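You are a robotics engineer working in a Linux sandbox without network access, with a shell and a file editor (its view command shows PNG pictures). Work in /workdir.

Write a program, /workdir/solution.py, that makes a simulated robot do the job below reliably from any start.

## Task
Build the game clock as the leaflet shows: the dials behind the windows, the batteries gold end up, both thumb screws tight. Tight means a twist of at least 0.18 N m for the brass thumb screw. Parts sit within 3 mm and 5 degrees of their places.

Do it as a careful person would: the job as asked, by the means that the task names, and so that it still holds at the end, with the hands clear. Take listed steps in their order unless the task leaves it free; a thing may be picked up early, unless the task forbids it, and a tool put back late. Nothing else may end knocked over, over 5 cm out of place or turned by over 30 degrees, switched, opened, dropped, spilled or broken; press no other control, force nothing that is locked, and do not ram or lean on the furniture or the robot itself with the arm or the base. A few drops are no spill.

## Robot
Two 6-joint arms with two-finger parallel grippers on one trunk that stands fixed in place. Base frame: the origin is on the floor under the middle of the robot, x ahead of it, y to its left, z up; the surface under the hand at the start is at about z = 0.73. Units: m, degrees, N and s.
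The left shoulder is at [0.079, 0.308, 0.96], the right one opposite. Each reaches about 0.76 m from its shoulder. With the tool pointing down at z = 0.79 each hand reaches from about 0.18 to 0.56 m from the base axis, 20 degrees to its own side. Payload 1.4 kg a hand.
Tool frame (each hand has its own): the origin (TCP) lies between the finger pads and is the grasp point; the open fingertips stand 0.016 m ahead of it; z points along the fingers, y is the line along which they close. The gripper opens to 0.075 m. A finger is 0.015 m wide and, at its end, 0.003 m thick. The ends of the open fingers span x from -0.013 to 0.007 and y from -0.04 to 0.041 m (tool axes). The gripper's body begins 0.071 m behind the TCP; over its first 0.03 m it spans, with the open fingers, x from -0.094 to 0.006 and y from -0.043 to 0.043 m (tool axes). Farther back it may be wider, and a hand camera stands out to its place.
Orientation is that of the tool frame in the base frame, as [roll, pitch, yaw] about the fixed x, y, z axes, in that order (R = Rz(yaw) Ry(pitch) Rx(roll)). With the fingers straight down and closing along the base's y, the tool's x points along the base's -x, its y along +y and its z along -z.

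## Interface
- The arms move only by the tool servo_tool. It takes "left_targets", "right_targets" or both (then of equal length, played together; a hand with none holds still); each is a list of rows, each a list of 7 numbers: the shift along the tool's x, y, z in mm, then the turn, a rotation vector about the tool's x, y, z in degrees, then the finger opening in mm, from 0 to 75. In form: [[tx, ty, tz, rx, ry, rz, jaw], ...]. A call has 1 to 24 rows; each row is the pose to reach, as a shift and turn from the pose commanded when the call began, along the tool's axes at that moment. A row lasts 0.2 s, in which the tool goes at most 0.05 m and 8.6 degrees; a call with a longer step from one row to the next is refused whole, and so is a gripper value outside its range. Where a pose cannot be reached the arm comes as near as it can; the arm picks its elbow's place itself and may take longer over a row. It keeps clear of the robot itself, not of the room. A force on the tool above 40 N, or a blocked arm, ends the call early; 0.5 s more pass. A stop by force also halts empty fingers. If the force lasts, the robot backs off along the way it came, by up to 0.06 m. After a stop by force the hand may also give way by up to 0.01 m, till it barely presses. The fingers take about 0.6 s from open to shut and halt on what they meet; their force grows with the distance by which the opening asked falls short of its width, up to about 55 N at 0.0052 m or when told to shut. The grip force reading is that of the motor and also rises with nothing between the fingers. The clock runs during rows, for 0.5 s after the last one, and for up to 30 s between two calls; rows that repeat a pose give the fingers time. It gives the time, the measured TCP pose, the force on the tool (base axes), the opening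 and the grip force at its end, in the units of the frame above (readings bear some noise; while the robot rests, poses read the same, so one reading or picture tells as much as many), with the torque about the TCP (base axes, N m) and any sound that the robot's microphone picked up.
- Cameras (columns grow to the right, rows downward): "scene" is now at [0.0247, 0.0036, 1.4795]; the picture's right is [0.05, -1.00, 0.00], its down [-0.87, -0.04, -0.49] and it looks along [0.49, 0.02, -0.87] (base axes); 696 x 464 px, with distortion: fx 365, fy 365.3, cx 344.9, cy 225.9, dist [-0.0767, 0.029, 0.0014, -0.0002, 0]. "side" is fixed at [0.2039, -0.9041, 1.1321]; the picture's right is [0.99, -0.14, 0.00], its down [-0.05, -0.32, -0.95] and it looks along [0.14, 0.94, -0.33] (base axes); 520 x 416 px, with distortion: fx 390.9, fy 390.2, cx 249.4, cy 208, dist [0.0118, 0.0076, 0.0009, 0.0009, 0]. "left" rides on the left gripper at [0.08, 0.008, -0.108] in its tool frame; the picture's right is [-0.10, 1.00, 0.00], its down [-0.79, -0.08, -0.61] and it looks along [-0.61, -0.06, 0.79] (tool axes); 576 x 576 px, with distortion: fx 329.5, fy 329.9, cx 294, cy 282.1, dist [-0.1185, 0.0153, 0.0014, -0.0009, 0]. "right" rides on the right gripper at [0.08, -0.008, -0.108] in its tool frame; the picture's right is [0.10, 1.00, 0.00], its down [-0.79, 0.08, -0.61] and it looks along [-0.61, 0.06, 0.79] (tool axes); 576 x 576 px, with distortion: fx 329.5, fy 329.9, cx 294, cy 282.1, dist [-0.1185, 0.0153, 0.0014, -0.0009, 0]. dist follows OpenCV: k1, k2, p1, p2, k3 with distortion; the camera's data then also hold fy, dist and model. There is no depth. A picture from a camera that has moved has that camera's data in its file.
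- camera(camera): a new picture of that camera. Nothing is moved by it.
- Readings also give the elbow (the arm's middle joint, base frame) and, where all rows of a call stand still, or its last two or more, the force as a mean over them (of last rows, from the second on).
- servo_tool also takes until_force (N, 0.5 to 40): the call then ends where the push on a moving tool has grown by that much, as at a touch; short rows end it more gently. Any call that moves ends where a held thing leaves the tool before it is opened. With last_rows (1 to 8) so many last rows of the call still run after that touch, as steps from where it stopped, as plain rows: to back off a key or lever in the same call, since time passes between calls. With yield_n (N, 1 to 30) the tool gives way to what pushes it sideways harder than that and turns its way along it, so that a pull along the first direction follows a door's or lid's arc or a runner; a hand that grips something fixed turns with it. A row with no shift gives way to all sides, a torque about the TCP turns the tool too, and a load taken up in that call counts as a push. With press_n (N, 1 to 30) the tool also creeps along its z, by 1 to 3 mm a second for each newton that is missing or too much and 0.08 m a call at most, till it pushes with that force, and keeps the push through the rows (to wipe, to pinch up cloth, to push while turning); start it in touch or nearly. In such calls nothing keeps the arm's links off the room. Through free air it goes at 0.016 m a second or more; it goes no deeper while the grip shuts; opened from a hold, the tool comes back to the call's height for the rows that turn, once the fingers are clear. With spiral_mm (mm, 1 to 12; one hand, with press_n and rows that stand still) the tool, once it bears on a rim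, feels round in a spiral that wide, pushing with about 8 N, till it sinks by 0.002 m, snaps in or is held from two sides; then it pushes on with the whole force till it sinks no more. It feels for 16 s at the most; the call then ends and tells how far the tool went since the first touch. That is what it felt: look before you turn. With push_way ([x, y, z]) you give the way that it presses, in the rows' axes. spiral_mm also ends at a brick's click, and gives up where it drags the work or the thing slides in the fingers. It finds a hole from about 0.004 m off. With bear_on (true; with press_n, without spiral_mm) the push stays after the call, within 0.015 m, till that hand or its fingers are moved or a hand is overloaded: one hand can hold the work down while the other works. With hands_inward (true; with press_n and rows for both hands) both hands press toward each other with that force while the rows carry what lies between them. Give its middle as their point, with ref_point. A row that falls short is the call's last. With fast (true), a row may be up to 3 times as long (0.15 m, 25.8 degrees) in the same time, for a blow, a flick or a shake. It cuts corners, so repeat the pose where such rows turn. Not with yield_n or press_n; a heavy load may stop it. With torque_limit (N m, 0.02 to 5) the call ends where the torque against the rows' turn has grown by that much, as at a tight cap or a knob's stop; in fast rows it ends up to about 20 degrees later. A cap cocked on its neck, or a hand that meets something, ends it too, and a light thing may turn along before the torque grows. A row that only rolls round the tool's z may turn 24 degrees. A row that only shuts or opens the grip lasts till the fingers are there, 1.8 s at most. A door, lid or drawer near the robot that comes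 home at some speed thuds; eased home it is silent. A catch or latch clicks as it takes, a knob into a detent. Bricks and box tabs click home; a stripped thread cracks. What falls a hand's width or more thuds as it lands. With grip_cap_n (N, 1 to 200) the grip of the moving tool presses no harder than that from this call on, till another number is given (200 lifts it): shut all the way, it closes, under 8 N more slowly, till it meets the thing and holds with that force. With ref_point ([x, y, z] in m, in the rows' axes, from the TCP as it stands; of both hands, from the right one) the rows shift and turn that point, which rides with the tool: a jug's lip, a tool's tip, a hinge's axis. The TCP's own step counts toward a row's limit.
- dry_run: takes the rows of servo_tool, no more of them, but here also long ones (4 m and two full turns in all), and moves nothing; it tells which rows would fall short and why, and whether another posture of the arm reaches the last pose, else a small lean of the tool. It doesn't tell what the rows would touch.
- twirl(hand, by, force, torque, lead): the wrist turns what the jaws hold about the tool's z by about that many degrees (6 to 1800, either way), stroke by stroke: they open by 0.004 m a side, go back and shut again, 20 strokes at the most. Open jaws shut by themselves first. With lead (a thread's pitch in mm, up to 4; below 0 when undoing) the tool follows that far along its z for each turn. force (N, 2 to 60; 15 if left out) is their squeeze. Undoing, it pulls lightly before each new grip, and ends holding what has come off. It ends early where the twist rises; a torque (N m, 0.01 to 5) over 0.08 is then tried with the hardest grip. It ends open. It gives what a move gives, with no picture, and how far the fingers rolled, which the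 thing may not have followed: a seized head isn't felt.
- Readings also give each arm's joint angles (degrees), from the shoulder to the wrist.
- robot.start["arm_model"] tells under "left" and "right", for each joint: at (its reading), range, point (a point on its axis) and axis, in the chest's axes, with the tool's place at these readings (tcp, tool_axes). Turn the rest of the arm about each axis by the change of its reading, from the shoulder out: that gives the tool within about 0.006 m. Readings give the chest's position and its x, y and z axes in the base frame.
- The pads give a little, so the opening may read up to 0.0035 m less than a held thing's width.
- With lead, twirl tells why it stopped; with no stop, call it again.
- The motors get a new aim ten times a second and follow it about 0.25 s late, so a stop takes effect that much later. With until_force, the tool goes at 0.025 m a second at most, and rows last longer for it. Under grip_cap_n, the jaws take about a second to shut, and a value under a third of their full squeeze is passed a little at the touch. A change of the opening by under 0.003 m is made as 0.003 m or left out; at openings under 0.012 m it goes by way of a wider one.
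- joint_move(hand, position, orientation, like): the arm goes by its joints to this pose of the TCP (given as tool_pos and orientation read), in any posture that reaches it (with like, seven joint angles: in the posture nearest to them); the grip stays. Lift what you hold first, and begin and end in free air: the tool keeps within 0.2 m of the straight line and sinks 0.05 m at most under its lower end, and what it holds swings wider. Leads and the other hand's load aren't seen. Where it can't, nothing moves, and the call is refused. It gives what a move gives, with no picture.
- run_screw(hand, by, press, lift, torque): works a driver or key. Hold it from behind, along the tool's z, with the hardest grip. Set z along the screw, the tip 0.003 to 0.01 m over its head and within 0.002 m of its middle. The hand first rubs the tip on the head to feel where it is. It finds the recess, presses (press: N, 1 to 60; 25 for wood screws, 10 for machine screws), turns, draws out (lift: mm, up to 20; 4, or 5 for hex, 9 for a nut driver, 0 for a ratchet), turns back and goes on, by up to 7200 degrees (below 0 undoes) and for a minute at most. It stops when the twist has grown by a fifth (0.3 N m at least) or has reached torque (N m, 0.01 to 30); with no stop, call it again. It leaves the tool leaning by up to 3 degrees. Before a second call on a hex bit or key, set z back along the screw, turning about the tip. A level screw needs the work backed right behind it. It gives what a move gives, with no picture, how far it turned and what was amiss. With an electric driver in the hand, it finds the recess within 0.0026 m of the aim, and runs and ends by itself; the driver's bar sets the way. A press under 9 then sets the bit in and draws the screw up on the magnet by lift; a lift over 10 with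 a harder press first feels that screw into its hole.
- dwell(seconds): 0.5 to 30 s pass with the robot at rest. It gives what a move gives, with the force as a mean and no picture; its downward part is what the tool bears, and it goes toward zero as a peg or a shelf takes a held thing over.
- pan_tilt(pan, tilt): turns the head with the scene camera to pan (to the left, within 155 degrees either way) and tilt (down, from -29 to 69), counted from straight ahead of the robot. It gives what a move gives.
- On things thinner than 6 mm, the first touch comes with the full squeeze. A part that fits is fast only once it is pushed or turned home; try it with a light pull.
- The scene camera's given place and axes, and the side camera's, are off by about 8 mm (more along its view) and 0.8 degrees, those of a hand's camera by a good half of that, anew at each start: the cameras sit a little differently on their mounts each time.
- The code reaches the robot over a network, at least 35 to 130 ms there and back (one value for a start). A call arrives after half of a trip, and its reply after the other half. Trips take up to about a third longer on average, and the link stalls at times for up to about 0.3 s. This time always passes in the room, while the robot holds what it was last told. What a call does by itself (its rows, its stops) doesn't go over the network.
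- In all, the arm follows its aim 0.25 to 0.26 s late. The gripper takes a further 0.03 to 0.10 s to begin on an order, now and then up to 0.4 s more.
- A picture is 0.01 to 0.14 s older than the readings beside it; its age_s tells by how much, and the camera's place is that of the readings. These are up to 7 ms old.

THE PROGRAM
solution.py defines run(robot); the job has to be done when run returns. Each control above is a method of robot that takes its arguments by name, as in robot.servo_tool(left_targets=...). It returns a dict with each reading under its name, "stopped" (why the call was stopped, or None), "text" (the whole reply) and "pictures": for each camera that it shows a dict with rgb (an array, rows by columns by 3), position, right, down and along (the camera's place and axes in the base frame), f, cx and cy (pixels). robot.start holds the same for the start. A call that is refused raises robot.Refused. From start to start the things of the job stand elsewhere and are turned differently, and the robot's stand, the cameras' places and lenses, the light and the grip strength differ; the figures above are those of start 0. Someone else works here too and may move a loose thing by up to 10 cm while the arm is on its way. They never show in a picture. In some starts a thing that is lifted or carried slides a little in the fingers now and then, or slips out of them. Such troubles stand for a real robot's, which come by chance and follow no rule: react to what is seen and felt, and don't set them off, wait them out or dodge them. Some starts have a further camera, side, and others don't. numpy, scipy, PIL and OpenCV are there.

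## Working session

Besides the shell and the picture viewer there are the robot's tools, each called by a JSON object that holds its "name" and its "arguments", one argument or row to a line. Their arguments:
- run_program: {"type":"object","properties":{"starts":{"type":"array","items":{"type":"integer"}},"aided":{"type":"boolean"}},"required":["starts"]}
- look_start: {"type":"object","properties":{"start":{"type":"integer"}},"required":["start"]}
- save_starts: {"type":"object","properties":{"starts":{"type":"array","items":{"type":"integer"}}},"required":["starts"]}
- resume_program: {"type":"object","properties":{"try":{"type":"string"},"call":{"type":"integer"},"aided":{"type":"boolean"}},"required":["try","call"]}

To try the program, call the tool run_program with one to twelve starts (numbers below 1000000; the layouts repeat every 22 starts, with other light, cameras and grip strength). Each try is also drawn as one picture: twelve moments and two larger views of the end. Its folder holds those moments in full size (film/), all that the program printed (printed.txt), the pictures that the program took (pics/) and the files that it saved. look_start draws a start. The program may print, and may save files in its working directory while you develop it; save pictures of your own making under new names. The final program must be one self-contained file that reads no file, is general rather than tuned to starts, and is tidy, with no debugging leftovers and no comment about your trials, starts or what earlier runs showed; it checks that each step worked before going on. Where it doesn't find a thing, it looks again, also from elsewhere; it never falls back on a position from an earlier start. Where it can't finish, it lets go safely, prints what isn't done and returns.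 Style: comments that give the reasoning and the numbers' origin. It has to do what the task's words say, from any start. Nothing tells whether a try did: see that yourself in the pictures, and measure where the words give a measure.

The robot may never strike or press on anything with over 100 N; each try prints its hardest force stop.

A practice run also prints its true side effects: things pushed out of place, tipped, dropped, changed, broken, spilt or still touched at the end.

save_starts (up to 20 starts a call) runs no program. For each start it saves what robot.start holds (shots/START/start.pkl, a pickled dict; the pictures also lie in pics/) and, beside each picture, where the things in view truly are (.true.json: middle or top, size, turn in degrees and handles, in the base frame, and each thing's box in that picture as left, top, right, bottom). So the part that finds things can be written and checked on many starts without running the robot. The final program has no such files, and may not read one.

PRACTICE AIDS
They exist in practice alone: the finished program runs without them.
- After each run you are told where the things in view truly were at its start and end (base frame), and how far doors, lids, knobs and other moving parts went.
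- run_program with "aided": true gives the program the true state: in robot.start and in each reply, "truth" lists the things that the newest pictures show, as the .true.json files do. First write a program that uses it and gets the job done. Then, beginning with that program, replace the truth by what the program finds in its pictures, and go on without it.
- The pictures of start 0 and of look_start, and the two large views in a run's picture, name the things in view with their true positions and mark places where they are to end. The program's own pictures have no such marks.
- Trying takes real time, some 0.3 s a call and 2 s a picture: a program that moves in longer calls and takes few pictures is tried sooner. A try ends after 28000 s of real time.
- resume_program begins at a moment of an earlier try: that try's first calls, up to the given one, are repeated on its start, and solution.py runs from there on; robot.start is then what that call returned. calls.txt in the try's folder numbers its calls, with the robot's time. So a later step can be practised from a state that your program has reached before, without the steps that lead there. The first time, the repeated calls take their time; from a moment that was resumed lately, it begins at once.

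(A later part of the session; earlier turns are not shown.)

```bash
cd /workdir && cat src/70_grips.py && cat dev/rig.py dev/runner.py build.py
```

```text
# ------------------------------------------------------------------------ grips and seats

# Where each kind may be pinched: a point on it (mm), the line of closing, the width there (mm)
# and what speaks against that place. The later ones serve when a part has fallen over.
ROUGH = 5  # such a pinch only serves to fetch a part from a tight corner, or off its head
PINCHES = {
    "case": [((0, 0, 86), X, 12, 0)] + [((0, y, z), Y, 6, z - 96) for y in (-33, 33) for z in (97, 99.5)],
    "pane": [((x, 0, 79), Y, 3, abs(x) / 100) for x in (-74, -40, 0, 40, 74)],
    "movement": [((0, 10, 70.5), X, 13.8, 0), ((0, 10, 70.5), Y, 9.8, 0.3), ((0, 0, 54), Y, 29.6, 1),
                 ((-22, 0, 54), Y, 29.6, 1), ((22, 0, 54), Y, 29.6, 1), ((0, 0, 32), X, 64, 2)],
    "battery": [((0, 0, 44), Y, 13.6, 0), ((0, 0, 25), Y, 13.6, 1)],
    "rocker": [((x, 0, z), line, width, abs(x) / 60) for x in (-36, -18, 18, 36)
               for z, line, width in ((5, Y, 12.2), (4, Z, 8))],
    "top": [((0, 0, 19), Y, 13, 0), ((0, 0, 19), X, 34, 0.3)] + both(lambda s: [((s * 43, 0, 23), X, 16.2, ROUGH)]),
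    "plunger": [((0, 0, 34), Y, 23.8, 0), ((0, -10, 32.7), Z, 11.5, ROUGH), ((0, 0, 17), Y, 7.2, ROUGH)],
    "screw": [((0, 0, 26), Y, 23.6, 0), ((0, -12, 26), Z, 10, ROUGH), ((0, 0, 9), Y, 4.8, ROUGH)],
}
PINCHES["black plunger"] = PINCHES["white plunger"] = PINCHES.pop("plunger")
PAD = 12 * MM  # the point of the tool's z, 4 mm behind the fingertips, that goes to a pinch
EYE = np.array([0.08, 0, -0.108])  # about where a hand's camera sits, in the tool frame
# How the fingers may lean at a pinch; 55 degrees is as far as the camera stays off the table.
TILTS = np.r_[np.arange(-18, 18) * 10, -55, 55] * DEG
WIDE, NARROW = 16 * MM, 7 * MM  # how much wider than the part the fingers come and leave


class Grips:
    """All grips of a kind: the tool's pose on the part, the width, and a cost; and the pose and
    the opening with which the tool comes to it.

    The pane often stands too far out for fingers that are square to it. Fingers that come
    askew turn it, with its light holder, as they shut; 30 degrees would be out of place.
    """

    def __init__(self, kind):
        rows = []
        skews = np.array([0, -11, 11, -22, 22] if kind == "pane" else [0]) * DEG
        for point, line, width, cost in PINCHES[kind]:
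            point, width = np.array(point) * MM, width * MM
            # The fingers may stay a little short; but a bush is so low that they would squeeze it out.
            backs = np.array([-2.5] if (kind, cost) == ("top", ROUGH) else [0, 2.5]) * MM
            # A round part looks the same from the other side, so one side will do for it.
            for y in (line,) if kind in ROUND and line is Y else (line, -line):
                z = -Z if line is not Z else Y
                for tilt, back, skew in grid(TILTS, backs, skews):
                    T = pose(np.c_[np.cross(y, z), y, z] @ about(Y, tilt)) @ pose(p=-(PAD + back) * Z)
                    rows.append((shifted(T, point), width, cost + back / (5 * MM) + abs(skew) / (7 * DEG),
                                 pose(about(Z, skew), point) @ T, width + WIDE + 0.04 * abs(skew)))
        tool, width, cost, approach, opening = map(np.array, zip(*rows))
        free = np.min([nearest(apply(T, hand_points(w)), HAND_RADII, [(SHAPES[kind], np.eye(4))], 2 * MM)
                       for T, w in ((tool, width + NARROW), (approach, opening))], 0) > MM
        if kind in ROUND:
            # The camera should see how it leans in the fingers.
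            cost += 1.5 * (angle_between(tool[:, :3, :3] @ (EYE - PAD * Z), Z) < END_ON)
        self.tool, self.width, self.cost, self.approach, self.opening = (
            a[free] for a in (tool, width, cost, approach, opening))


def workable(tools):
    """Grips that can come and go straight up: closing about level, fingers not level."""
    return (np.abs(tools[..., 2, 1]) < 0.48) & (tools[..., 2, 2] < -0.3)


class Seat:
    """A part's place in the case, and heights of its foot on the way there (mm): inside, where
    it can only slide on down; mouth, where it meets the tight opening; over, clear of all."""

    def __init__(self, kind, x, y, z, inside, mouth, over):
        self.kind, self.local, self.thing = kind, pose(p=np.array([x, y, z]) * MM), None
        self.inside, self.mouth, self.over = ((height - z) * MM for height in (inside, mouth, over))
        self.poses = alike(kind, self.local)
        self.drop = self.cost = None
        self.failures = []  # the moves to it that went wrong
        self.deep = self.mouth > 0.025  # little shows of the part in it
        self.entered = False  # a part has been let go in it, or has slipped out right above it
        self.twist = 0.0  # of a screw, as measured (N m)

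    def misfit(self, case, thing):
        """How far a thing is from this seat: shift and turn in the case's axes."""
        return gap(self.local, like(self.kind, inv(case.pose()) @ thing.pose(), self.local))

    def holds(self, case, thing):
        """Whether a thing is seen to sit here. Pictures are good to about 3 mm, and a thing that
        is held up stands too high or leans. Little shows of one that sits deep."""
        off = self.misfit(case, thing) / max(self.mouth / 0.025, 1)
        return thing.belief > 0 and norm(off[:2]) < 5 * MM and off[2] < 4 * MM and norm(off[3:]) < 5 * DEG

    def under(self, case, thing):
        """Whether a thing would fall into it."""
        off = self.misfit(case, thing)
        return thing.kind == self.kind and norm(off[:2]) < 8 * MM and off[2] < self.over + 0.015

    def fill(self, world, thing):
        """Takes a thing as sitting here, until a picture shows it otherwise."""
        world.reset(thing, world.case.pose() @ self.local, spread((0.5, 0.5, 1), 0.7), world.case)
        thing.play, thing.belief, self.thing = world.doubt(thing, spread((3, 3, 5), 5)), 2, thing

    def prepare(self, grips, scene):
        """How far above the seat each grip has to let go, so that the fingers clear the scene."""
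        tools = self.poses[:, None] @ grips.tool
        widths = np.broadcast_to(grips.width + NARROW, tools.shape[:2])
        self.drop = np.full(tools.shape[:2], np.inf)
        left = workable(tools) & (np.abs(tools[..., 2, 1]) < 0.01) & (grips.cost < ROUGH)
        for drop in np.linspace(0, self.inside, int(self.inside / (3 * MM)) + 2):
            points = apply(shifted(tools[left], drop * Z), hand_points(widths[left]))
            free = nearest(points, HAND_RADII, scene, 3 * MM) > 2 * MM
            self.drop[left] = np.where(free, drop, np.inf)
            left[left] = ~free
        self.cost = self.drop / 0.03 + (angle_between(tools[..., :3, 2], -Z) / (45 * DEG)) ** 2


def seats(grips):
    """The leaflet's steps 2 to 6. Seen from the windows, -x is on the left."""
    steps = [Seat("pane", 0, -28, 12, 50, 104, 112),
             *both(lambda s: [Seat("movement", s * 43, -10, 16, 40, 74, 112)]),
             Seat("rocker", 0, 0, 92, 97.5, 102, 112),
             *both(lambda s: [Seat("battery", s * 43, 19.3, 46, 67, 74, 112)]),
             Seat("top", 0, 0, 98, 101, 104, 116),
             Seat("black plunger", -43, 0, 100, 108, 118.7, 134),
             Seat("white plunger", 43, 0, 100, 108, 118.7, 134),
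             *both(lambda s: [Seat("screw", s * 95, 0, 101.5, 105, 110.4, 122)])]
    for i, seat in enumerate(steps):
        seat.prepare(grips[seat.kind], [(SHAPES["case"], np.eye(4))] + [(SHAPES[s.kind], s.local) for s in steps[:i]])
    return steps
"""development wrapper: logs everything for replay, saves checkpoints for resume_program"""
import sys,pickle,time,cv2,numpy as np,traceback,glob,os
sys.path.insert(0,'/workdir/dev')
import sol
from sol import *
np.set_printoptions(precision=2,suppress=True,linewidth=200)
LOG=open('rec.pkl','wb')
def rec(*a): pickle.dump(a,LOG);LOG.flush()
def hlog(self,what,*a):
    if what=='read': rec('read',{k:v for k,v in a[0].items() if k!='pictures'})
    elif what=='look':
        p=dict(a[0]);p['rgb']=cv2.imencode('.png',p['rgb'])[1];rec('look',self.arm.name,p,[x.side.copy() for x in self.world.arms],pickle.dumps((self.world.arms,self.world.things,self.world.P[:72+6*26,:72+6*26].astype(float),self.world.pictures,self.world.case,self.world.sought)))
    else: rec(what,self.arm.name,*a)
Hand.log=hlog
class Counted:
    def __init__(s,robot,n=0): s.robot,s.n,s.start,s.Refused=robot,n,robot.start,robot.Refused
    def __getattr__(s,k):
        def f(**kw):
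            s.n+=1;return getattr(s.robot,k)(**kw)
        return f
def checkpoint(b,name):
    r=b.hands[0].robot
    for h in b.hands: h.robot=None;h.reply={k:v for k,v in h.reply.items() if k!='pictures'}
    pickle.dump((b,r.n),open('c%d.pkl'%r.n,'wb'));print('== %s | call %d look %d t %.0f cpu %.0f'%(name,r.n,b.world.pictures,b.active.reply['time_s'],time.process_time()))
    for h in b.hands: h.robot=r
Builder.mark=checkpoint
def restore(robot,path):
    b,n=pickle.load(open(path,'rb'));r=Counted(robot,n) if robot else None
    for h in b.hands: h.robot=r
    for t in b.world.things:
        t.shape=SHAPES[t.kind]
        if not hasattr(t,'speed'): t.speed,t.track=np.zeros(3),None
    if not hasattr(b.world,'time'): b.world.time=max(h.reply['time_s'] for h in b.hands)
    if not hasattr(b,'placed'): b.placed=b.world.case is not None and b.site is None
    res=getattr(b.planner,'reserved',[]);old=b.seats;b.planner=Planner(b.world,b.hands);b.seats=b.planner.seats
    for s,o in zip(b.seats,old): s.thing,s.twist,s.entered=o.thing,o.twist,getattr(o,'entered',False)
    for h in b.hands: h.balks=getattr(h,'balks',0);h.snags=getattr(h,'snags',0);h.gripped=getattr(h,'gripped',h.held() and h.held().local)
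    b.home=getattr(b,'home',None);b.hauls=getattr(b,'hauls',0);b.planner.reserved=res;b.vain=getattr(b,'vain',0);b.scout.lure=getattr(b.scout,'lure',1.);b.shoves=getattr(b,'shoves',4);b.world.astray=set();b.world.excused=getattr(b.world,'excused',None) or []
    return b
def begin(robot):
    rec('start',robot.start)
    return Builder(Counted(robot))
def inventory(b):
    for t in b.world.things:
        T=t.pose();print('  ',t.kind,t.belief,np.round(t.middle()*1000),'yaw %.0f tilt %.0f'%(np.arctan2(T[1,0],T[0,0])/DEG,angle_between(T[:3,2],Z)/DEG))
def quiet(f):
    def g(*a):
        out=sys.stdout;sys.stdout=open('log.txt','w',buffering=1)
        try: f(*a)
        except Exception: traceback.print_exc(file=sys.stdout);print('CRASH')
        sys.stdout=out;L=open('log.txt').read().splitlines();T={}
        for l in L:
            if l.startswith(('Trouble','Giving','The ','CRASH')): T[l[:90]]=T.get(l[:90],0)+1
        print(' | '.join('%dx %s'%(n,l.replace('Trouble: ','')) for l,n in T.items())[:600])
    return g
@quiet
def whole(robot):
    b=begin(robot);b.attempt(b.survey);inventory(b);b.build();b.finish();checkpoint(b,'end')
@quiet
def onward(robot,path):
    b=restore(robot,path);b.build();b.finish();checkpoint(b,'end')
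@quiet
def some(robot,table):
    """table: (checkpoint, number of moves); the one whose time matches is taken"""
    def when(p): return max(h.reply['time_s'] for h in pickle.load(open(p,'rb'))[0].hands)
    path,n=min(((f'/workdir/runs/{p}.pkl',n) for p,n in table),key=lambda e:abs(when(e[0])-robot.start['time_s']))
    print(path,when(path),robot.start['time_s']);b=restore(robot,path)
    for _ in range(n):
        name,move=b.next_step()
        if not name: break
        b.mark(name);b.attempt(move)
    checkpoint(b,'end');print('The last:',b.next_step()[0])
@quiet
def until(robot,n):
    b=begin(robot);b.attempt(b.survey);inventory(b);step=b.next_step
    b.next_step=lambda:(None,None) if b.seats[n].thing else step()
    del b.next_step
    Builder._step=Builder.next_step;Builder.next_step=lambda s:(None,None) if s.seats[n].thing else s._step()
    b.build();checkpoint(b,'end')
import os; os.environ['OMP_NUM_THREADS']='1'; os.environ['OPENBLAS_NUM_THREADS']='1'
import sys; sys.path.insert(0,'/workdir/dev')
from rig import *
def run(robot): until(robot,2)
import glob,sys,re
final=len(sys.argv)>1 and sys.argv[1]=='final'
parts=[]
for f in sorted(glob.glob('/workdir/src/*.py')):
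    s=open(f).read()
    if final: s=''.join(l for l in s.splitlines(True) if not l.rstrip().endswith('# DEV'))
    parts.append(s.strip('\n')+'\n')
s=re.sub(r'\n{4,}','\n\n\n','\n\n'.join(parts))
if final: open('/workdir/solution.py','w').write(s)
else: open('/workdir/dev/sol.py','w').write(s)
```

```bash
cd /workdir && sed -n 1,330p src/50_world.py
```

```text
# ---------------------------------------------------------------------------------- world

class Thing:
    """A part or a holder. Its pose counts from its parent: the base, an arm's tool or a thing."""

    def __init__(self, kind, slot, local):
        self.kind, self.shape, self.slots = kind, SHAPES[kind], slice(slot, slot + 6)
        self.local, self.parent = local, None
        self.belief = 0  # grows with each sighting, falls when it is missed in plain view
        self.facing = 0  # evidence that it is not turned end for end
        self.seen = -1  # the number of the last picture that showed it
        self.hidden = False  # the last picture could not tell
        self.play = None  # how it may have slid in the fingers or stuck above its seat (covariance)
        self.failures = []  # poses of the tool in which it could not be gripped
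        self.speed, self.track = np.zeros(3), None  # if it rolls; and when and where it showed

    def pose(self):
        if self.parent is None:
            return self.local
        return (self.parent.tool() if isinstance(self.parent, Arm) else self.parent.pose()) @ self.local

    def ahead(self, seconds):
        return shifted(self.pose(), self.speed * seconds)

    def time_it(self, time):
        """Finds its speed from two sightings. A round part on its side may wander on for minutes."""
        T = self.pose()
        if self.parent or self.kind not in ROUND or abs(T[2, 2]) > 0.15:
            self.speed, self.track = np.zeros(3), None
        elif self.track is None or time > self.track[0] + 30 or T[:3, 2] @ self.track[1][:3, 2] < 0.9:
            self.track = time, T
        elif time > self.track[0] + 4:
            way = (self.middle() - apply(self.track[1], self.shape.middle)) * (1, 1, 0)
            self.speed, self.track = way / (time - self.track[0]) * (norm(way) > 5 * MM), (time, T)

    def place(self, parent, T):
        self.parent, self.local, self.play = parent, np.eye(4), None
        self.speed = self.speed * (parent is None)
        self.local = inv(self.pose()) @ T

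    def root(self):
        """The arm that carries it, by itself or on something else; None if it stands."""
        return self.parent.root() if isinstance(self.parent, Thing) else self.parent

    def middle(self):
        return apply(self.pose(), self.shape.middle)


class Fit:
    """A shape fitted to a picture, with its pose in the camera; see View.align and View.check."""

    def __init__(self, *results):
        self.motion, self.matrix, self.vector, self.support, self.marks = results[:5]
        self.agree, self.spill, self.share = results[5:]
        self.pose, self.score, self.end_on = None, None, False


# Scores of fits run up to 1: one that needs no second thought, one that will do for a new
# thing, and one that will do for a thing where it was expected.
SURE, FRESH, GOOD = 0.8, 0.72, 0.62
UNIQUE = ("case", "closed case", "top", "pane holder")
MOVED = 0.13  # someone may move a thing by 10 cm; a first guess at it is good to 3 cm


class World:
    """All that is known: a Kalman filter over the arms' errors and the things' poses."""
    ROOM = 40  # things, with some to spare for false ones

    def __init__(self, start):
        self.arms = [Arm("left", 0, start), Arm("right", 36, start)]
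        self.things, self.pictures, self.time = [], 0, start["time_s"]
        self.case = None  # the one that is built on, once that is settled
        self.sought = set(SHAPES) - {"closed case"}  # the kinds that may lie on the table
        self.astray = set()  # the kinds that are missed, and may have fallen anywhere
        self.excused = []  # things that were just missed in a picture, but then found in their place
        self.P = block_diag(*[arm.prior()[1] for arm in self.arms], np.zeros((6 * self.ROOM,) * 2))
        self.ground, self.rng = Ground(self.arms), np.random.default_rng(0)

    # -- the filter

    def sway(self, owner, camera=False):
        """The motion of a tool, a camera or a thing, in base axes, for each error."""
        M = np.zeros((6, len(self.P)))
        if isinstance(owner, Arm):
            M[:, owner.slots] = owner.sway(camera)
        elif owner is not None:
            M = self.sway(owner.parent)
            M[:, owner.slots] += adjoint(owner.pose())
        return M

    def update(self, H, matrix, vector, noise=0):
        """Takes in information (matrix, vector) on the motion H @ errors, plus some noise."""
        PH = self.P @ H.T
        gain = PH @ np.linalg.inv(np.eye(len(H)) + matrix @ (H @ PH + noise))
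        change = gain @ vector
        self.P -= gain @ matrix @ PH.T
        self.P = (self.P + self.P.T) / 2
        for arm in self.arms:
            arm.errors += change[arm.slots].reshape(6, 6)
        for thing in self.things:
            thing.local = thing.local @ nudge(change[thing.slots])

    def moved(self, arm, travel):
        """Forgets an arm's drift after so much joint travel; it holds for about 30 degrees."""
        keep = np.exp(-travel / (30 * DEG))
        drift = np.arange(18, 24) + arm.slots.start
        arm.errors[3] *= keep
        self.P[drift] *= keep
        self.P[:, drift] *= keep
        self.P[drift, drift] += (1 - keep ** 2) * Arm.DOUBT[18:24] ** 2

    def tick(self, time):
        """Lets things roll on, for half a minute after they last showed."""
        for thing in self.children(None):
            if thing.speed.any() and self.time < thing.track[0] + 30:
                thing.local = thing.ahead(time - self.time)
                self.unsettle(thing, spread((1, 1, 0), (0, 0, 1)) * (time - self.time))
        self.time = time

    def doubt(self, thing, covariance, frame=None):
        """A covariance of motions in this frame, or about a thing's middle, in the thing's axes."""
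        A = adjoint(inv(thing.pose()) @ (pose(p=thing.middle()) if frame is None else frame))
        return A @ covariance @ A.T

    def unsettle(self, thing, covariance, frame=None):
        self.P[thing.slots, thing.slots] += self.doubt(thing, covariance, frame)

    def attach(self, thing, parent):
        """Gives a thing a new parent where it is, and carries the errors over."""
        T = thing.pose()
        H = adjoint(inv(T)) @ (self.sway(thing) - self.sway(parent))
        self.P[thing.slots] = H @ self.P
        self.P[:, thing.slots] = self.P @ H.T
        thing.place(parent, T)

    def reset(self, thing, T, covariance, parent=None, frame=None):
        """Starts a thing's estimate anew at pose T."""
        thing.place(parent, T)
        self.P[thing.slots] = self.P[:, thing.slots] = 0
        self.unsettle(thing, covariance, frame)

    def add(self, kind, T, covariance, parent=None):
        used = {thing.slots.start for thing in self.things}
        thing = Thing(kind, min(set(range(72, len(self.P), 6)) - used), T)
        self.things.append(thing)
        self.reset(thing, T, covariance, parent)
        return thing

    def forget(self, thing):
        for child in self.children(thing):
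            self.forget(child)
        self.things = [other for other in self.things if other is not thing]

    def children(self, parent):
        return [thing for thing in self.things if thing.parent is parent]

    def named(self, *kinds):
        return sorted((t for t in self.things if t.kind in kinds), key=lambda t: -t.belief)

    def obstacles(self, *without):
        """(shape, pose) of everything that is not in a hand."""
        return [(t.shape, t.pose()) for t in self.things if t.root() not in without + tuple(self.arms)
                and t not in without and t.parent not in without]

    # -- pictures

    def scene(self, arm, *without):
        """What can hide something from an arm's camera, in that camera's axes."""
        back = inv(arm.camera())
        return [(t.shape, back @ t.pose()) for t in self.things
                if t.kind != "pane" and t not in without and (t.parent or t) not in without]

    def other_arm(self, arm):
        """The pixels that the other arm covers in this arm's picture."""
        other = next(a for a in self.arms if a is not arm)
        frames = other.frames()
        centres, radii = arm_spheres(frames)
        seen = apply(inv(arm.camera()), np.vstack([apply(frames[-1], hand_points(other.width)), centres]))
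        mask, pixels = np.zeros(arm.lens.size[::-1], np.uint8), arm.lens.project(seen)
        sizes = (np.r_[HAND_RADII, radii] + 3 * MM) * arm.lens.f[0] / np.maximum(seen[:, 2], 0.02)
        for pixel, size in zip(pixels[seen[:, 2] > 0.02], sizes[seen[:, 2] > 0.02]):
            cv2.circle(mask, pixel.round().astype(int).tolist(), int(size) + 1, 1, -1)
        return mask > 0

    def gauge(self, arm, view):
        """Finds the camera's place on its mount from the fingertips, when table is behind them."""
        T = inv(arm.eye())
        if sum(abs(width - arm.width) < 0.02 for width in arm.gauged) >= 2 or self.children(arm):
            return
        pixels = arm.lens.project(apply(T, arm.finger_marks(T)[0]))
        behind = lookup(view.colours, pixels[:, None] + grid((-20, 0, 20), (-25, -10)))
        if np.mean(behind == COLOURS.index("table")) < 0.65 or \
                np.mean(np.isin(behind, (COLOURS.index("table"), COLOURS.index("dark")))) < 0.97:
            return
        H = adjoint(inv(arm.tool())) @ (self.sway(arm) - self.sway(arm, True))
        found = view.align(arm.finger_marks, T, H @ self.P @ H.T + spread(0.05, 0.02), self.rng)
        if found and found[3] > 0.8:
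            # Blur makes the thin tips look thicker, so their distance is not taken from this.
            along = np.r_[0.03 * unit(FINGER[0, 0] * Z - arm.eye()[:3, 3]), 0, 0, 0]
            self.update(H, *found[1:3], np.outer(along, along))
            arm.gauged.append(arm.width)

    def trial(self, arm, view, shape, T, prior, others, certain=False, riders=()):
        """Fits a shape near pose T (base frame) to a picture. None if the picture can't tell.

        Unless it is certain what the thing is, more of its colour beside it speaks against it.
        If it is certain, a close view of a corner is as good as a far view of most of it.
        riders: the things that sit in it, which hide some of it wherever it is.
        """
        def beside(at):
            return others + [(t.shape, at @ t.local) for t in riders if t.kind != "pane"]

        T = inv(arm.camera()) @ T
        found = view.align(lambda at: view.marks(shape, at, beside(at)), T, prior, self.rng)
        if found is None:
            return None
        fit = Fit(*found, *view.check(shape, T @ nudge(found[0]), beside(T @ nudge(found[0]))))
        fit.pose = T @ nudge(fit.motion)
        if (rim := shape.end_rim(inv(fit.pose)[:3, 3])) is not None:
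            # A rim by itself tells in which direction it lies (to 0.7 px), and no more.
            way = rim - inv(fit.pose)[:3, 3]
            H = adjoint(inv(pose(swing(Z, way), rim)))[:2] * arm.lens.f[0] / (0.7 * norm(way))
            fit.matrix, fit.vector, fit.end_on = H.T @ H, H.T @ H @ fit.motion, True
        fit.share = max(fit.share, min(fit.marks / 200, 0.7) * (certain and shape.radius > 0.1))
        fit.score = fit.support - 2 * max(fit.spill - 0.02, 0) * (not certain) - max(0.55 - fit.agree, 0)
        fit.score -= max(fit.motion @ np.linalg.solve(prior, fit.motion) - 20, 0) / 40
        here, there = self.stems(arm, view, shape, arm.camera() @ fit.pose)
        fit.dev = here, there  # DEV
        fit.score += 0.15 * here - 0.4 * max(there - here, 0)
        return fit

    def stems(self, arm, view, shape, T):
        """How plainly a lying part's stem shows where it should, and on the head's other side."""
        if not level_stem(shape, T):
            return 0, 0
        return [view.stem(shape, inv(arm.camera()) @ way) for way in (T, end_for_end(shape, T))]

    def relation(self, arm, thing):
        """The motion of a thing against an arm's camera, in its own axes, for each error."""
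        return adjoint(inv(thing.pose())) @ (self.sway(thing) - self.sway(arm, True))

    def sight(self, arm, view, thing, extra=0):
        H = self.relation(arm, thing)
        certain = thing.parent is not None or thing is self.case or thing.belief > 2
        fit = self.trial(arm, view, thing.shape, thing.pose(), H @ self.P @ H.T + spread(0.05, 0.02) + extra,
                         self.scene(arm, thing), certain, self.children(thing))
        self.note(arm, view, thing.kind, fit, "old")  # DEV
        return fit

    def second_sight(self, arm, view, thing):
        """Seeks a thing that fits badly farther off, as far as its play goes."""
        fit = self.sight(arm, view, thing)
        if fit and fit.score <= SURE and thing.play is not None:
            wider = self.sight(arm, view, thing, thing.play)
            if not (wider and wider.share > 0.3 and wider.score > max(fit.score + 0.1, GOOD)):
                wider = thing.parent is arm and fit.score < GOOD and self.swung(arm, view, thing, fit.score + 0.2)
            if wider:
                self.P[thing.slots, thing.slots] += thing.play
                return wider
        return fit

    def swung(self, arm, view, thing, least):
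        """Finds a thing that has swung round between the pads, if it fits at least so well.

        Brass mirrors the wood and never fits well there, so it is the stem that has to show.
        """
        local, stemmed = thing.local, thing.shape in STEMMED
        best = max(least, 0.5 if thing.kind == "screw" else FRESH), None, local
        for angle in np.array([18, -18, 36, -36, 54, -54, 72, -72]) * DEG:
            thing.local = pose(about(Y, angle), PAD * Z) @ pose(p=-PAD * Z) @ local
            fit = self.sight(arm, view, thing, thing.play)
            if fit and fit.share > 0.5 and fit.score > best[0] and not fit.end_on and (
                    not stemmed or view.stem(thing.shape, fit.pose) > 0.3):
                best = fit.score, fit, thing.local
        thing.local = best[2]
        return best[1]

    def accept(self, arm, thing, fit):
        """Takes in a fit's edges, unless they contradict what has been learnt since it began."""
        H, now = self.relation(arm, thing), gap(thing.pose(), arm.camera() @ fit.pose)
        vector = fit.vector + fit.matrix @ (now - fit.motion)
        prior = H @ self.P @ H.T + spread(0.05, 0.02)
        motion = np.linalg.solve(fit.matrix + np.linalg.inv(prior), vector)
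        if motion @ np.linalg.solve(prior, motion) + (motion - now) @ fit.matrix @ (motion - now) > 40:
            return False
        # All edges of a thing may be off alike, by half a pixel; that tells on a small, far one.
        way, radius = thing.middle() - arm.camera()[:3, 3], thing.shape.radius
        bias = 0.5 * norm(way) / arm.lens.f[0] * np.r_[1, 1, norm(way) / radius, [1 / radius] * 3]
        noise = self.doubt(thing, np.diag(bias ** 2), pose(swing(Z, way), thing.middle()))
        self.update(H, fit.matrix, vector, noise * (thing.parent is None))
        thing.seen, thing.belief = self.pictures, min(thing.belief + 1, 4)
        return True

    def turn_over(self, arm, view, case):
        """The case fits its outline either way round; its windows and wells tell which is right."""
        others = self.scene(arm, case)
        for sign, turned in ((1, np.eye(4)), (-1, HALF_TURN)):
            T = inv(arm.camera()) @ case.pose() @ turned
            points, across, step, plain = view.marks(case.shape, T, others)
            x, y, z = points.T / MM
            # The windows' rims, and the wells and the edge of the block that they are in.
            own = (y < -36.5) | (np.abs(z - 74) < 0.5) & (y > 5) & (y < 28) & (np.abs(x) > 12)
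            if own.any():
                pixels, normals, _ = view.slopes(T, points[own], across[own])
                strength = view.crossings(pixels, normals, step[own], plain[own], 1.5)[1].max(1)
                case.facing += sign * np.sum(strength - 0.25) / 20
        if case.facing < 0:
            case.facing *= -1
            self.flip(case)

    def slacks(self, kind, T, view, blob):
        """The doubts about a new thing's pose, each with its handicap. It lies flat on the
        table, or else it leans or stands on another thing that it touches."""
        tilt = 2 if kind == "screw" else 0.3 if kind in ROUND else 0.1
        yield 0, spread((30, 30, 0.15 + tilt / 5), (tilt, tilt, 10))
        points = apply(T, SHAPES[kind].body)
        beside = lookup(view.labels, blob[::len(blob) // 300 + 1, None] + grid((-4, 4), (-4, 4)))
        if kind in PINCHES and kind != "case" and (np.mean(beside == COLOURS.index("pine")) > 0.03 or any(
                t.shape.distance(apply(inv(t.pose()), points)).min() < 3 * MM
                for t in self.children(None) if t.kind != kind and t.shape.radius > 0.04)):
            yield 0.12, spread((30, 30, 6), (12, 12, 10))

    def unexplained(self, arm, view, margin=3):
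        """A picture's labels without the things that are known to be there."""
        labels = view.labels.copy()
        for thing in self.things:
            if thing.kind != "pane" and (thing.seen == self.pictures or thing.root() or thing.hidden):
                labels[view.outline(thing.shape, inv(arm.camera()) @ thing.pose(), margin)] = UNSEEN
        return labels
```

```bash
cd /workdir && grep -n -A60 "== the pane" runs/055_start227/log.txt | cut -c1-170 | head -120
```

```text
33:== the pane (part 1) | call 95 look 24 t 219 cpu 66
34-pane left cost 4.5 0 tilt 50/50 skew 11 t 122.7
35-  look 0 False True [0.1, 0.0, -0.1, 0.0, 0.0, -0.0]
36-  look 1 False True [0.1, 0.0, -0.1, 0.0, 0.0, -0.0]
37-  look 2 False False [0.1, -0.1, -0.2, -0.0, 0.0, -0.0]
38-  miss [2.2, -2.9, 1.4, 0.3, 0.2, -0.5]
39-  miss [-2.8, 1.8, -1.7, -0.0, 0.0, -0.0]
40-  miss [-0.5, 0.6, -0.7, 0.0, 0.0, 0.1]
41-  width 2.3 of 3.0, 55 N
42-  hold False False case False [0.0, 0.0, 0.0, -0.0, -0.0, 0.0]
43-  hold False False case False [0.0, 0.0, 0.0, -0.0, -0.0, 0.0]
44-  hold False False case True [0.0, 0.0, 0.0, -0.0, -0.0, 0.0]
45-  hold False False case False [0.0, 0.0, 0.0, -0.0, -0.0, 0.0]
46-Trouble: the case is not where it was.
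47:== the pane (part 1) | call 132 look 32 t 284 cpu 74
48-pane left cost 3.2 0 tilt 14/50 skew 0 t 279.4
49-  hold True False case False [-5.2, 1.1, 5.7, 0.3, 2.0, 0.6]
50-  hold False False case True [-5.2, 1.1, 5.7, 0.3, 2.0, 0.6]
51-  hold False False case False [-5.2, 1.1, 5.7, 0.3, 2.0, 0.6]
52-  thread [3.4, -7.1, 102.9, -2.1, -4.7, 0.5]
53-  thread [4.5, -7.3, 91.5, -2.3, -5.1, 0.5]
54-  thread [-2.2, -7.6, 92.2, -2.2, -5.4, 0.6]
55-  thread [-5.5, -7.9, 83.0, -2.0, -0.4, 0.6]
56-  thread [-2.4, -8.3, 84.2, -0.9, 0.0, 0.2]
57-  peck 0 mouth 92.0 drop 23.4 [-1.5, -8.7, 68.5, -0.7, 0.1, 0.1]
58-  peck 1 mouth 92.0 drop 23.4 [-0.9, -9.0, 52.2, -0.9, -0.0, 0.1]
59-  peck 2 mouth 92.0 drop 23.4 [0.5, -9.6, 35.8, -1.2, -0.3, 0.2]
60-  peck 3 mouth 92.0 drop 23.4 [-1.9, -10.0, 31.9, -1.1, 0.5, 0.4]
61-  peck 4 mouth 92.0 drop 23.4 [-3.4, -10.8, 31.8, -1.1, 0.8, 0.6]
62-  peck 5 mouth 92.0 drop 23.4 [-0.8, -9.5, 32.3, -1.1, 0.3, 0.5]
63-  hold False False case False [-5.2, 1.1, 5.7, 0.3, 2.0, 0.6]
64-  peck 6 mouth 92.0 drop 23.4 [-0.3, -10.6, 32.6, -1.4, 0.0, 0.5]
65-  hold True False case False [0.8, -0.8, -0.4, -0.3, -1.1, -0.2]
66-  depth [6.2, -12.6, 26.7, -2.1, -3.1, -0.4]
67-Trouble: the pane does not go in.
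68:== the pane (part 1) | call 165 look 38 t 348 cpu 80
69-pane left cost 4.5 0 tilt 12/50 skew 0 t 343.2
70-  hold False False case False [0.8, -0.8, -0.4, -0.3, -1.1, -0.2]
71-  hold False False case True [0.8, -0.8, -0.4, -0.3, -1.1, -0.2]
72-  hold False False case False [0.8, -0.8, -0.4, -0.3, -1.1, -0.2]
73-  thread [5.8, 5.1, 101.0, -0.2, -2.8, -0.1]
74-  thread [4.6, 3.1, 90.3, -0.2, -2.9, -0.0]
75-  thread [3.1, 2.2, 88.8, -0.8, -3.9, -0.5]
76-  thread [2.6, -0.7, 81.7, -1.0, -1.6, -0.3]
77-  thread [3.1, -0.9, 83.9, -0.0, -0.7, -0.5]
78-  peck 0 mouth 92.0 drop 23.4 [3.3, -0.7, 71.9, 0.6, -0.4, -0.2]
79-  peck 1 mouth 92.0 drop 23.4 [2.6, 0.5, 68.1, 0.8, 0.2, -0.2]
80-  peck 2 mouth 92.0 drop 23.4 [2.0, 0.3, 67.2, 0.7, 0.5, -0.2]
81-  peck 3 mouth 92.0 drop 23.4 [2.2, -1.8, 67.5, 0.4, 0.3, -0.0]
82-  hold False False case False [0.8, -0.8, -0.4, -0.3, -1.1, -0.2]
83-  peck 4 mouth 92.0 drop 23.4 [3.2, -1.2, 66.0, 0.4, 0.3, -0.1]
84-  hold False False case False [0.8, -0.8, -0.4, -0.3, -1.1, -0.2]
85-  peck 5 mouth 92.0 drop 23.4 [4.1, -2.3, 65.3, 0.2, 0.1, 0.1]
86-  peck 6 mouth 92.0 drop 23.4 [3.3, -3.0, 65.0, -0.0, 0.1, 0.1]
87-  peck 7 mouth 92.0 drop 23.4 [4.3, -2.9, 64.8, -0.1, -0.1, -0.2]
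88-  hold True False case False [-0.8, 0.0, -3.7, -0.3, 1.3, 0.2]
89-  peck 8 mouth 92.0 drop 23.4 [1.0, -4.9, 60.6, -0.7, 0.6, 0.7]
90-  peck 9 mouth 92.0 drop 23.4 [1.4, -4.2, 59.2, -0.5, 0.4, 0.7]
91-  peck 10 mouth 92.0 drop 23.4 [4.0, -2.5, 50.9, -0.7, 0.2, 0.8]
92-  peck 11 mouth 92.0 drop 23.4 [3.3, -2.9, 41.0, -0.8, 0.4, 0.7]
93-  peck 12 mouth 92.0 drop 23.4 [2.8, -2.9, 30.2, -0.8, 0.5, 0.7]
94-  peck 13 mouth 92.0 drop 23.4 [2.9, -2.9, 28.5, -0.7, 0.6, 0.6]
95-  peck 14 mouth 92.0 drop 23.4 [2.7, -2.8, 27.8, -0.6, 0.5, 0.7]
96-  hold False True case False [-0.8, 0.0, -3.7, -0.3, 1.3, 0.2]
97-  peck 15 mouth 92.0 drop 23.4 [2.9, -3.2, 25.4, -0.8, 0.4, 0.7]
98-  hold True True case False [5.9, -0.1, -3.3, -0.1, -2.7, 0.1]
99-  depth [9.7, -3.5, 25.8, -0.6, -3.6, 0.5]
100-Trouble: the pane does not go in.
101:== the pane (part 1) | call 210 look 47 t 432 cpu 89
102-pane left cost 6.0 0 tilt 11/50 skew 0 t 427.4
103-  hold False False case False [5.9, -0.1, -3.3, -0.1, -2.7, 0.1]
104-  hold False False case True [5.9, -0.1, -3.3, -0.1, -2.7, 0.1]
105-  hold False False case False [5.9, -0.1, -3.3, -0.1, -2.7, 0.1]
106-  thread [5.2, 5.7, 105.4, -0.0, -4.6, -0.2]
107-  thread [4.3, 2.3, 92.6, -0.2, -5.0, 0.1]
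108-  thread [-4.6, 4.6, 94.6, 0.1, -4.6, 0.3]
109-  thread [-6.1, 2.3, 86.3, 0.2, -0.0, 0.5]
110-  thread [-1.8, -0.9, 86.7, 0.3, 0.1, 0.1]
111-  peck 0 mouth 92.0 drop 23.4 [-6.6, 2.6, 82.7, 0.9, 1.8, 0.0]
112-  peck 1 mouth 92.0 drop 23.4 [-7.9, 4.7, 81.8, 1.5, 2.2, 0.2]
113-  peck 2 mouth 92.0 drop 23.4 [-5.8, 2.0, 83.2, 1.1, 1.5, 0.5]
114-  hold False False case False [5.9, -0.1, -3.3, -0.1, -2.7, 0.1]
115-  peck 3 mouth 92.0 drop 23.4 [-6.3, 0.9, 83.6, 1.0, 1.7, 0.5]
116-  peck 4 mouth 92.0 drop 23.4 [-2.5, 1.0, 84.0, 1.4, 1.0, 0.3]
117-  peck 5 mouth 92.0 drop 23.4 [-2.5, 0.3, 83.9, 1.3, 1.0, 0.2]
118-  peck 6 mouth 92.0 drop 23.4 [-2.7, 0.2, 83.6, 1.2, 1.3, 0.0]
119-  hold False False case False [5.9, -0.1, -3.3, -0.1, -2.7, 0.1]
120-  peck 7 mouth 92.0 drop 23.4 [-0.2, -0.0, 84.1, 1.5, 0.9, 0.3]
121-  peck 8 mouth 92.0 drop 23.4 [0.1, -0.5, 84.3, 1.5, 0.7, 0.2]
122-  peck 9 mouth 92.0 drop 23.4 [0.9, -0.8, 84.5, 1.4, 0.5, 0.4]
123-  peck 10 mouth 92.0 drop 23.4 [-0.3, -0.3, 84.1, 1.3, 0.6, -0.2]
124-  hold False False case False [5.9, -0.1, -3.3, -0.1, -2.7, 0.1]
125-  peck 11 mouth 92.0 drop 23.4 [-2.4, 0.3, 84.3, 1.5, 1.1, -0.1]
126-  peck 12 mouth 92.0 drop 23.4 [-1.5, 0.4, 84.3, 1.5, 0.9, -0.3]
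127-  peck 13 mouth 92.0 drop 23.4 [-4.2, 0.5, 84.0, 1.8, 1.4, -0.3]
128-Trouble: the pane does not go in.
129:== the pane (part 1) | call 251 look 54 t 508 cpu 95
130-pane left cost 7.4 0 tilt 11/50 skew 0 t 503.4
131-  hold False False case False [5.9, -0.1, -3.3, -0.1, -2.7, 0.1]
132-  hold False False case True [5.9, -0.1, -3.3, -0.1, -2.7, 0.1]
133-  hold False False case False [5.9, -0.1, -3.3, -0.1, -2.7, 0.1]
134-  thread [6.0, -7.8, 98.8, -2.7, -3.0, -0.2]
135-  thread [5.7, -8.7, 91.0, -2.4, -3.5, 0.2]
136-  thread [-1.3, -8.0, 89.4, -2.4, -3.8, 0.1]
137-  thread [-4.0, -9.1, 84.1, -2.2, -0.7, 0.2]
138-  thread [-2.5, -9.1, 84.7, -1.2, -0.2, 0.0]
139-  peck 0 mouth 92.0 drop 23.4 [-0.3, -9.3, 67.9, -0.9, -0.3, 0.1]
140-  peck 1 mouth 92.0 drop 23.4 [0.0, -9.8, 52.1, -1.1, -0.4, -0.1]
141-  peck 2 mouth 92.0 drop 23.4 [0.8, -10.1, 36.2, -1.2, -0.5, -0.0]
142-  peck 3 mouth 92.0 drop 23.4 [0.6, -10.4, 20.8, -1.4, -0.1, 0.0]
143-  hold True False case False [2.9, -0.9, 1.0, -0.4, -1.8, -0.3]
144-  depth [-2.1, -11.9, 25.1, -1.9, 0.8, -0.4]
145-Trouble: the pane does not go in.
146:== the pane (part 1) | call 280 look 59 t 564 cpu 100
147-pane left cost 8.8 0 tilt 12/50 skew 0 t 558.9
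148-  hold False False case False [2.9, -0.9, 1.0, -0.4, -1.8, -0.3]
149-  hold False False case True [2.9, -0.9, 1.0, -0.4, -1.8, -0.3]
150-  hold False False case False [2.9, -0.9, 1.0, -0.4, -1.8, -0.3]
151-  thread [7.9, -7.2, 100.8, -2.7, -5.5, -0.1]
152-  thread [6.9, -9.8, 89.7, -2.7, -5.9, -0.0]
```

```bash
cd /workdir && sed -n 330,520p src/50_world.py
```

```text
    def blobs(self, arm, labels, colour, level=0.03):
        """The pixels of each patch of a colour that has a part's size at this level above the table."""
        mask = cv2.morphologyEx((labels == COLOURS.index(colour)).astype(np.uint8), cv2.MORPH_OPEN, np.ones((2, 2)))
        count, blobs, boxes, _ = cv2.connectedComponentsWithStats(mask)
        for i in 1 + np.argsort(-boxes[1:count, 4])[:10]:
            left, top, width, height, area = boxes[i]
            window = np.s_[max(top - 6, 0):top + height + 6, max(left - 6, 0):left + width + 6]
            inside = (blobs[window] == i).astype(np.uint8)
            rim = labels[window][cv2.dilate(inside, np.ones((11, 11))) > cv2.dilate(inside, np.ones((5, 5)))]
            # Pictures of the parts on the leaflet have white all round; a tab has its movement.
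            ground = np.isin(rim, [COLOURS.index(c) for c in ("table", "dark")[:1 + (colour == "red")]])
            blob = np.argwhere(inside)[:, ::-1] + (window[1].start, window[0].start)
            way = arm.camera()[:3, :3] @ arm.lens.rays(blob.mean(0))[0]
            depth = (TABLE + level - arm.camera()[2, 3]) / min(way[2], -1e-3)
            size = area * (depth / arm.lens.f[0] / MM) ** 2
            if area >= 14 and ground.mean() > 0.12 and depth * norm(way) < 0.75 and \
                    SIZES[colour][0] < size < SIZES[colour][1]:
                yield blob

    def discover(self, arm, view, colour, doubtful):
        """Tries the kinds that this colour stands for on each blob that nothing explains.

        doubtful: the fits of known things that were only fair; a new guess has to beat them.
        """
        kinds = [kind for kind in SIGNS[colour] if kind in self.sought]
        labels = self.unexplained(arm, view)
        for blob in self.blobs(arm, labels, colour) if kinds else ():
            if np.mean(lookup(labels, blob) == UNSEEN) > 0.5:
                continue
            # The usual way of lying comes first, unless another fits clearly better.
            guesses = sorted(((score * (0.85 if n else 1), T, kind, n)
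                              for kind in kinds for n, rest in enumerate(RESTING[kind])
                              for score, T in view.guess(kind, rest, colour, blob, labels, arm.camera(), self.rng)),
                             key=lambda guess: -guess[0])
            best = None
            for score, T, kind, lie in guesses[:4]:
                if score < max(0.3 * len(blob), 0.7 * guesses[0][0]):
                    break
                shape = SHAPES[kind]
                if np.diff(self.stems(arm, view, shape, T)) > 0.5:
                    T = end_for_end(shape, T)
                rivals = [t for t in self.children(None) if t.seen < self.pictures and t.kind in SIGNS[colour]
                          and norm(t.middle() - apply(T, shape.middle)) <
                          (MOVED * (t.kind == kind) if t is self.case else 0.025 + 0.3 * shape.radius)]
                riders = self.children(self.case) if self.case in rivals else []
                if riders and T[:3, 0] @ self.case.pose()[:3, 0] < 0:
                    T = T @ HALF_TURN
                for handicap, slack in self.slacks(kind, T, view, blob):
                    fit = self.trial(arm, view, shape, T, self.pinned(arm, shape, T, slack),
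                                     self.scene(arm, *rivals), riders=riders)
                    self.note(arm, view, kind, fit, f"new{lie} {handicap}")  # DEV
                    if fit and fit.share > (0.75 if colour == "pine" else 0.4) and \
                            not self.collides(shape, arm.camera() @ fit.pose):
                        fit.score -= handicap + 0.08 * (lie > 0) + 0.3 * max(0.9 - fit.share, 0)
                        fit.score -= 0.2 * (fit.end_on and bool(rivals))
                        if best is None or fit.score > best[0].score:
                            best = fit, kind, T, slack, rivals
            if best and best[0].score > max([FRESH] + [doubtful[t].score + 0.05 for t in best[4] if t in doubtful]):
                thing = self.admit(arm, *best)
                labels[view.outline(thing.shape, inv(arm.camera()) @ thing.pose(), 3)] = UNSEEN

    def discover_stray(self, arm, view, kind, doubtful):
        """Seeks a fallen part in any pose, on or against anything: wherever its colours show
        in the picture, but not in a drawing of all that is known.

        A part that may not be in its seat is left out of the drawing; then the better fit wins.
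        """
        shape, camera = SHAPES[kind], arm.camera()
        unsure = next((t for t in doubtful if t.kind == kind and t.parent is self.case and t.belief <= 2
                       and t.seen < self.pictures and not t.hidden), None)
        scene = self.scene(arm, unsure)
        ticks = [np.arange(1, n, 3) for n in arm.lens.size[::-1]]
        rays = arm.lens.rays(grid(*ticks)[:, ::-1])
        depth, drawn, _ = cast(scene, rays)
        depth = np.minimum(depth, (camera[2, 3] - TABLE) / np.maximum(-rays @ camera[2, :3], 1e-3))
        depth, drawn = (a.reshape(len(ticks[0]), -1).repeat(3, 0).repeat(3, 1) for a in (depth, drawn))
        own = np.flatnonzero(AGREE[np.unique(shape.tint)].max(0) > 0.5)
        labels = np.where((drawn > 0) & ~np.isin(view.labels, [*own, UNSEEN]), np.uint8(0), view.labels)
        for label in own:
            expected = (AGREE[drawn, label] > 0.5) | ~AGREE.any(1)[drawn]
            labels[(labels == label) & (cv2.dilate(expected.astype(np.uint8), np.ones((9, 9))) > 0)] = UNSEEN
        colour, slack = next(c for c in SIGNS if kind in SIGNS[c]), spread(4, 12)
        for blob in list(self.blobs(arm, labels, colour, 0.07))[:3]:
            fits = []
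            poses = camera @ view.tumble(kind, colour, blob, labels, depth, self.rng)
            for T in poses[self.ground.at(self.ground.inside, apply(poses, shape.middle)) >= 0]:
                fit = self.trial(arm, view, shape, T, self.pinned(arm, shape, T, slack), scene)
                self.note(arm, view, kind, fit, "stray")  # DEV
                rivals = [unsure] if unsure and norm(unsure.middle() - apply(T, shape.middle)) < 0.03 else []
                if fit and fit.share > 0.6 and not fit.end_on and not self.collides(shape, camera @ fit.pose) and \
                        fit.score > max([FRESH] + [doubtful[t].score + 0.1 for t in rivals]):
                    fits.append((fit, kind, T, slack, rivals))
            if fits:
                self.admit(arm, *max(fits, key=lambda found: found[0].score))
                return

    def pinned(self, arm, shape, T, slack):
        """The doubt about a guess, in its own axes: its blob fixes it across the line of sight."""
        middle, slots = apply(T, shape.middle), np.s_[arm.slots, arm.slots]
        A, H = adjoint(inv(T) @ pose(p=middle)), adjoint(inv(T)) @ arm.sway(True)
        sideways = adjoint(inv(pose(swing(Z, middle - arm.camera()[:3, 3]), middle)) @ T)[:2]
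        sideways /= 2 * MM + 0.04 * shape.radius
        return np.linalg.inv(np.linalg.inv(A @ slack @ A.T + H @ self.P[slots] @ H.T) + sideways.T @ sideways)

    def collides(self, shape, T):
        inner = apply(T, shape.skin - shape.normal * 3 * MM)
        return any(np.mean(t.shape.distance(apply(inv(t.pose()), inner)) < 0) > 0.15
                   for t in self.things if t.seen == self.pictures)

    def admit(self, arm, fit, kind, T, slack, rivals):
        """Takes in a new sighting. If that kind is missed near by, it is the same thing, moved."""
        gone = [t for t in self.children(None) if t.seen < self.pictures and t.kind == kind and
                (kind in UNIQUE or not t.hidden) and norm(t.middle() - apply(T, SHAPES[kind].middle)) < MOVED]
        thing = next((t for t in rivals + gone if t.kind == kind), None)
        if thing is None:
            if len(self.things) > self.ROOM - 3:
                self.forget(min(self.children(None), key=lambda t: t.belief))
            thing = self.add(kind, T, slack)
            if kind == "pane holder" and "pane" in self.sought:
                # The pane stands 15 mm deep in the slot, which leaves it a little play.
                self.add("pane", shifted(T, 5 * MM * Z), spread((0.6, 0.6, 0.1), (0.8, 0.8, 0.2)), thing)
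        else:
            backward = T[:3, 0] @ thing.pose()[:3, 0] < 0
            self.reset(thing, T, slack)
        self.accept(arm, thing, fit)
        if thing in rivals + gone and backward and kind in UNIQUE:
            self.flip(thing)
        for rival in rivals:
            if rival is not thing:
                self.forget(rival)
        return thing

    def flip(self, thing):
        """Turns a thing's estimate end for end."""
        A = adjoint(HALF_TURN)
        thing.local = thing.local @ HALF_TURN
        self.P[thing.slots] = A @ self.P[thing.slots]
        self.P[:, thing.slots] = self.P[:, thing.slots] @ A.T

    def digest(self, arm, picture):
        """Takes in a picture of an arm's camera, made where the arm now stands."""
        self.pictures += 1
        view = View(picture, arm.lens)
        self.gauge(arm, view)
        view.hide(arm.mask(arm.width, 3 if arm.gauged else 18) | self.other_arm(arm))
        if self.case and not self.case.root():
            # The work on the case pushes it about.
            self.case.play = self.doubt(self.case, spread((6, 6, 0), (0, 0, 3)))
        # What shows whole and plainly fixes the camera first; the rest is then sought closely.
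        doubtful = {}
        for first in (True, False):
            for thing in sorted(self.things, key=lambda t: (t.kind == "pane", -t.shape.radius)):
                if thing.seen < self.pictures and (first or thing in doubtful):
                    fit = self.sight(arm, view, thing) if first else self.second_sight(arm, view, thing)
                    thing.hidden = fit is None or fit.share < 0.5
                    if fit:
                        # The case is not left in doubt, as the parts in it are sought from it.
                        plain = fit.share > (0.75 if first else 0.15) and fit.score > SURE
                        plain |= not first and thing is self.case and fit.share > 0.4 and fit.score > GOOD
                        if not (plain and self.accept(arm, thing, fit)):
                            doubtful[thing] = fit
        for colour in SIGNS:
            self.discover(arm, view, colour, doubtful)
        for kind in sorted(self.astray):
            self.discover_stray(arm, view, kind, doubtful)
        for thing, fit in doubtful.items():
            if thing in self.things and thing.seen < self.pictures:
                if fit.share > 0.4 and fit.score > GOOD:
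                    self.accept(arm, thing, fit)
                elif fit.share > 0.6 and fit.agree < 0.2 and fit.support < 0.65 and thing not in self.excused and (
                        not isinstance(thing.parent, Thing) or thing.parent.seen == self.pictures):
                    thing.belief = max(thing.belief - 2, 0)
        for thing in self.named("case"):
            if thing.seen == self.pictures and not self.children(thing):
                self.turn_over(arm, view, thing)
        for thing in self.children(None):
            if thing.belief <= 0 and thing is not self.case:
                self.forget(thing)
            elif thing.seen == self.pictures:
                thing.time_it(self.time)
        self.ground.record(self.unexplained(arm, view, 5), arm.lens, arm.camera(),
                           [t for t in self.children(None) if t.seen == self.pictures])
        return view

    def note(self, *a):  # DEV
        pass  # DEV
```

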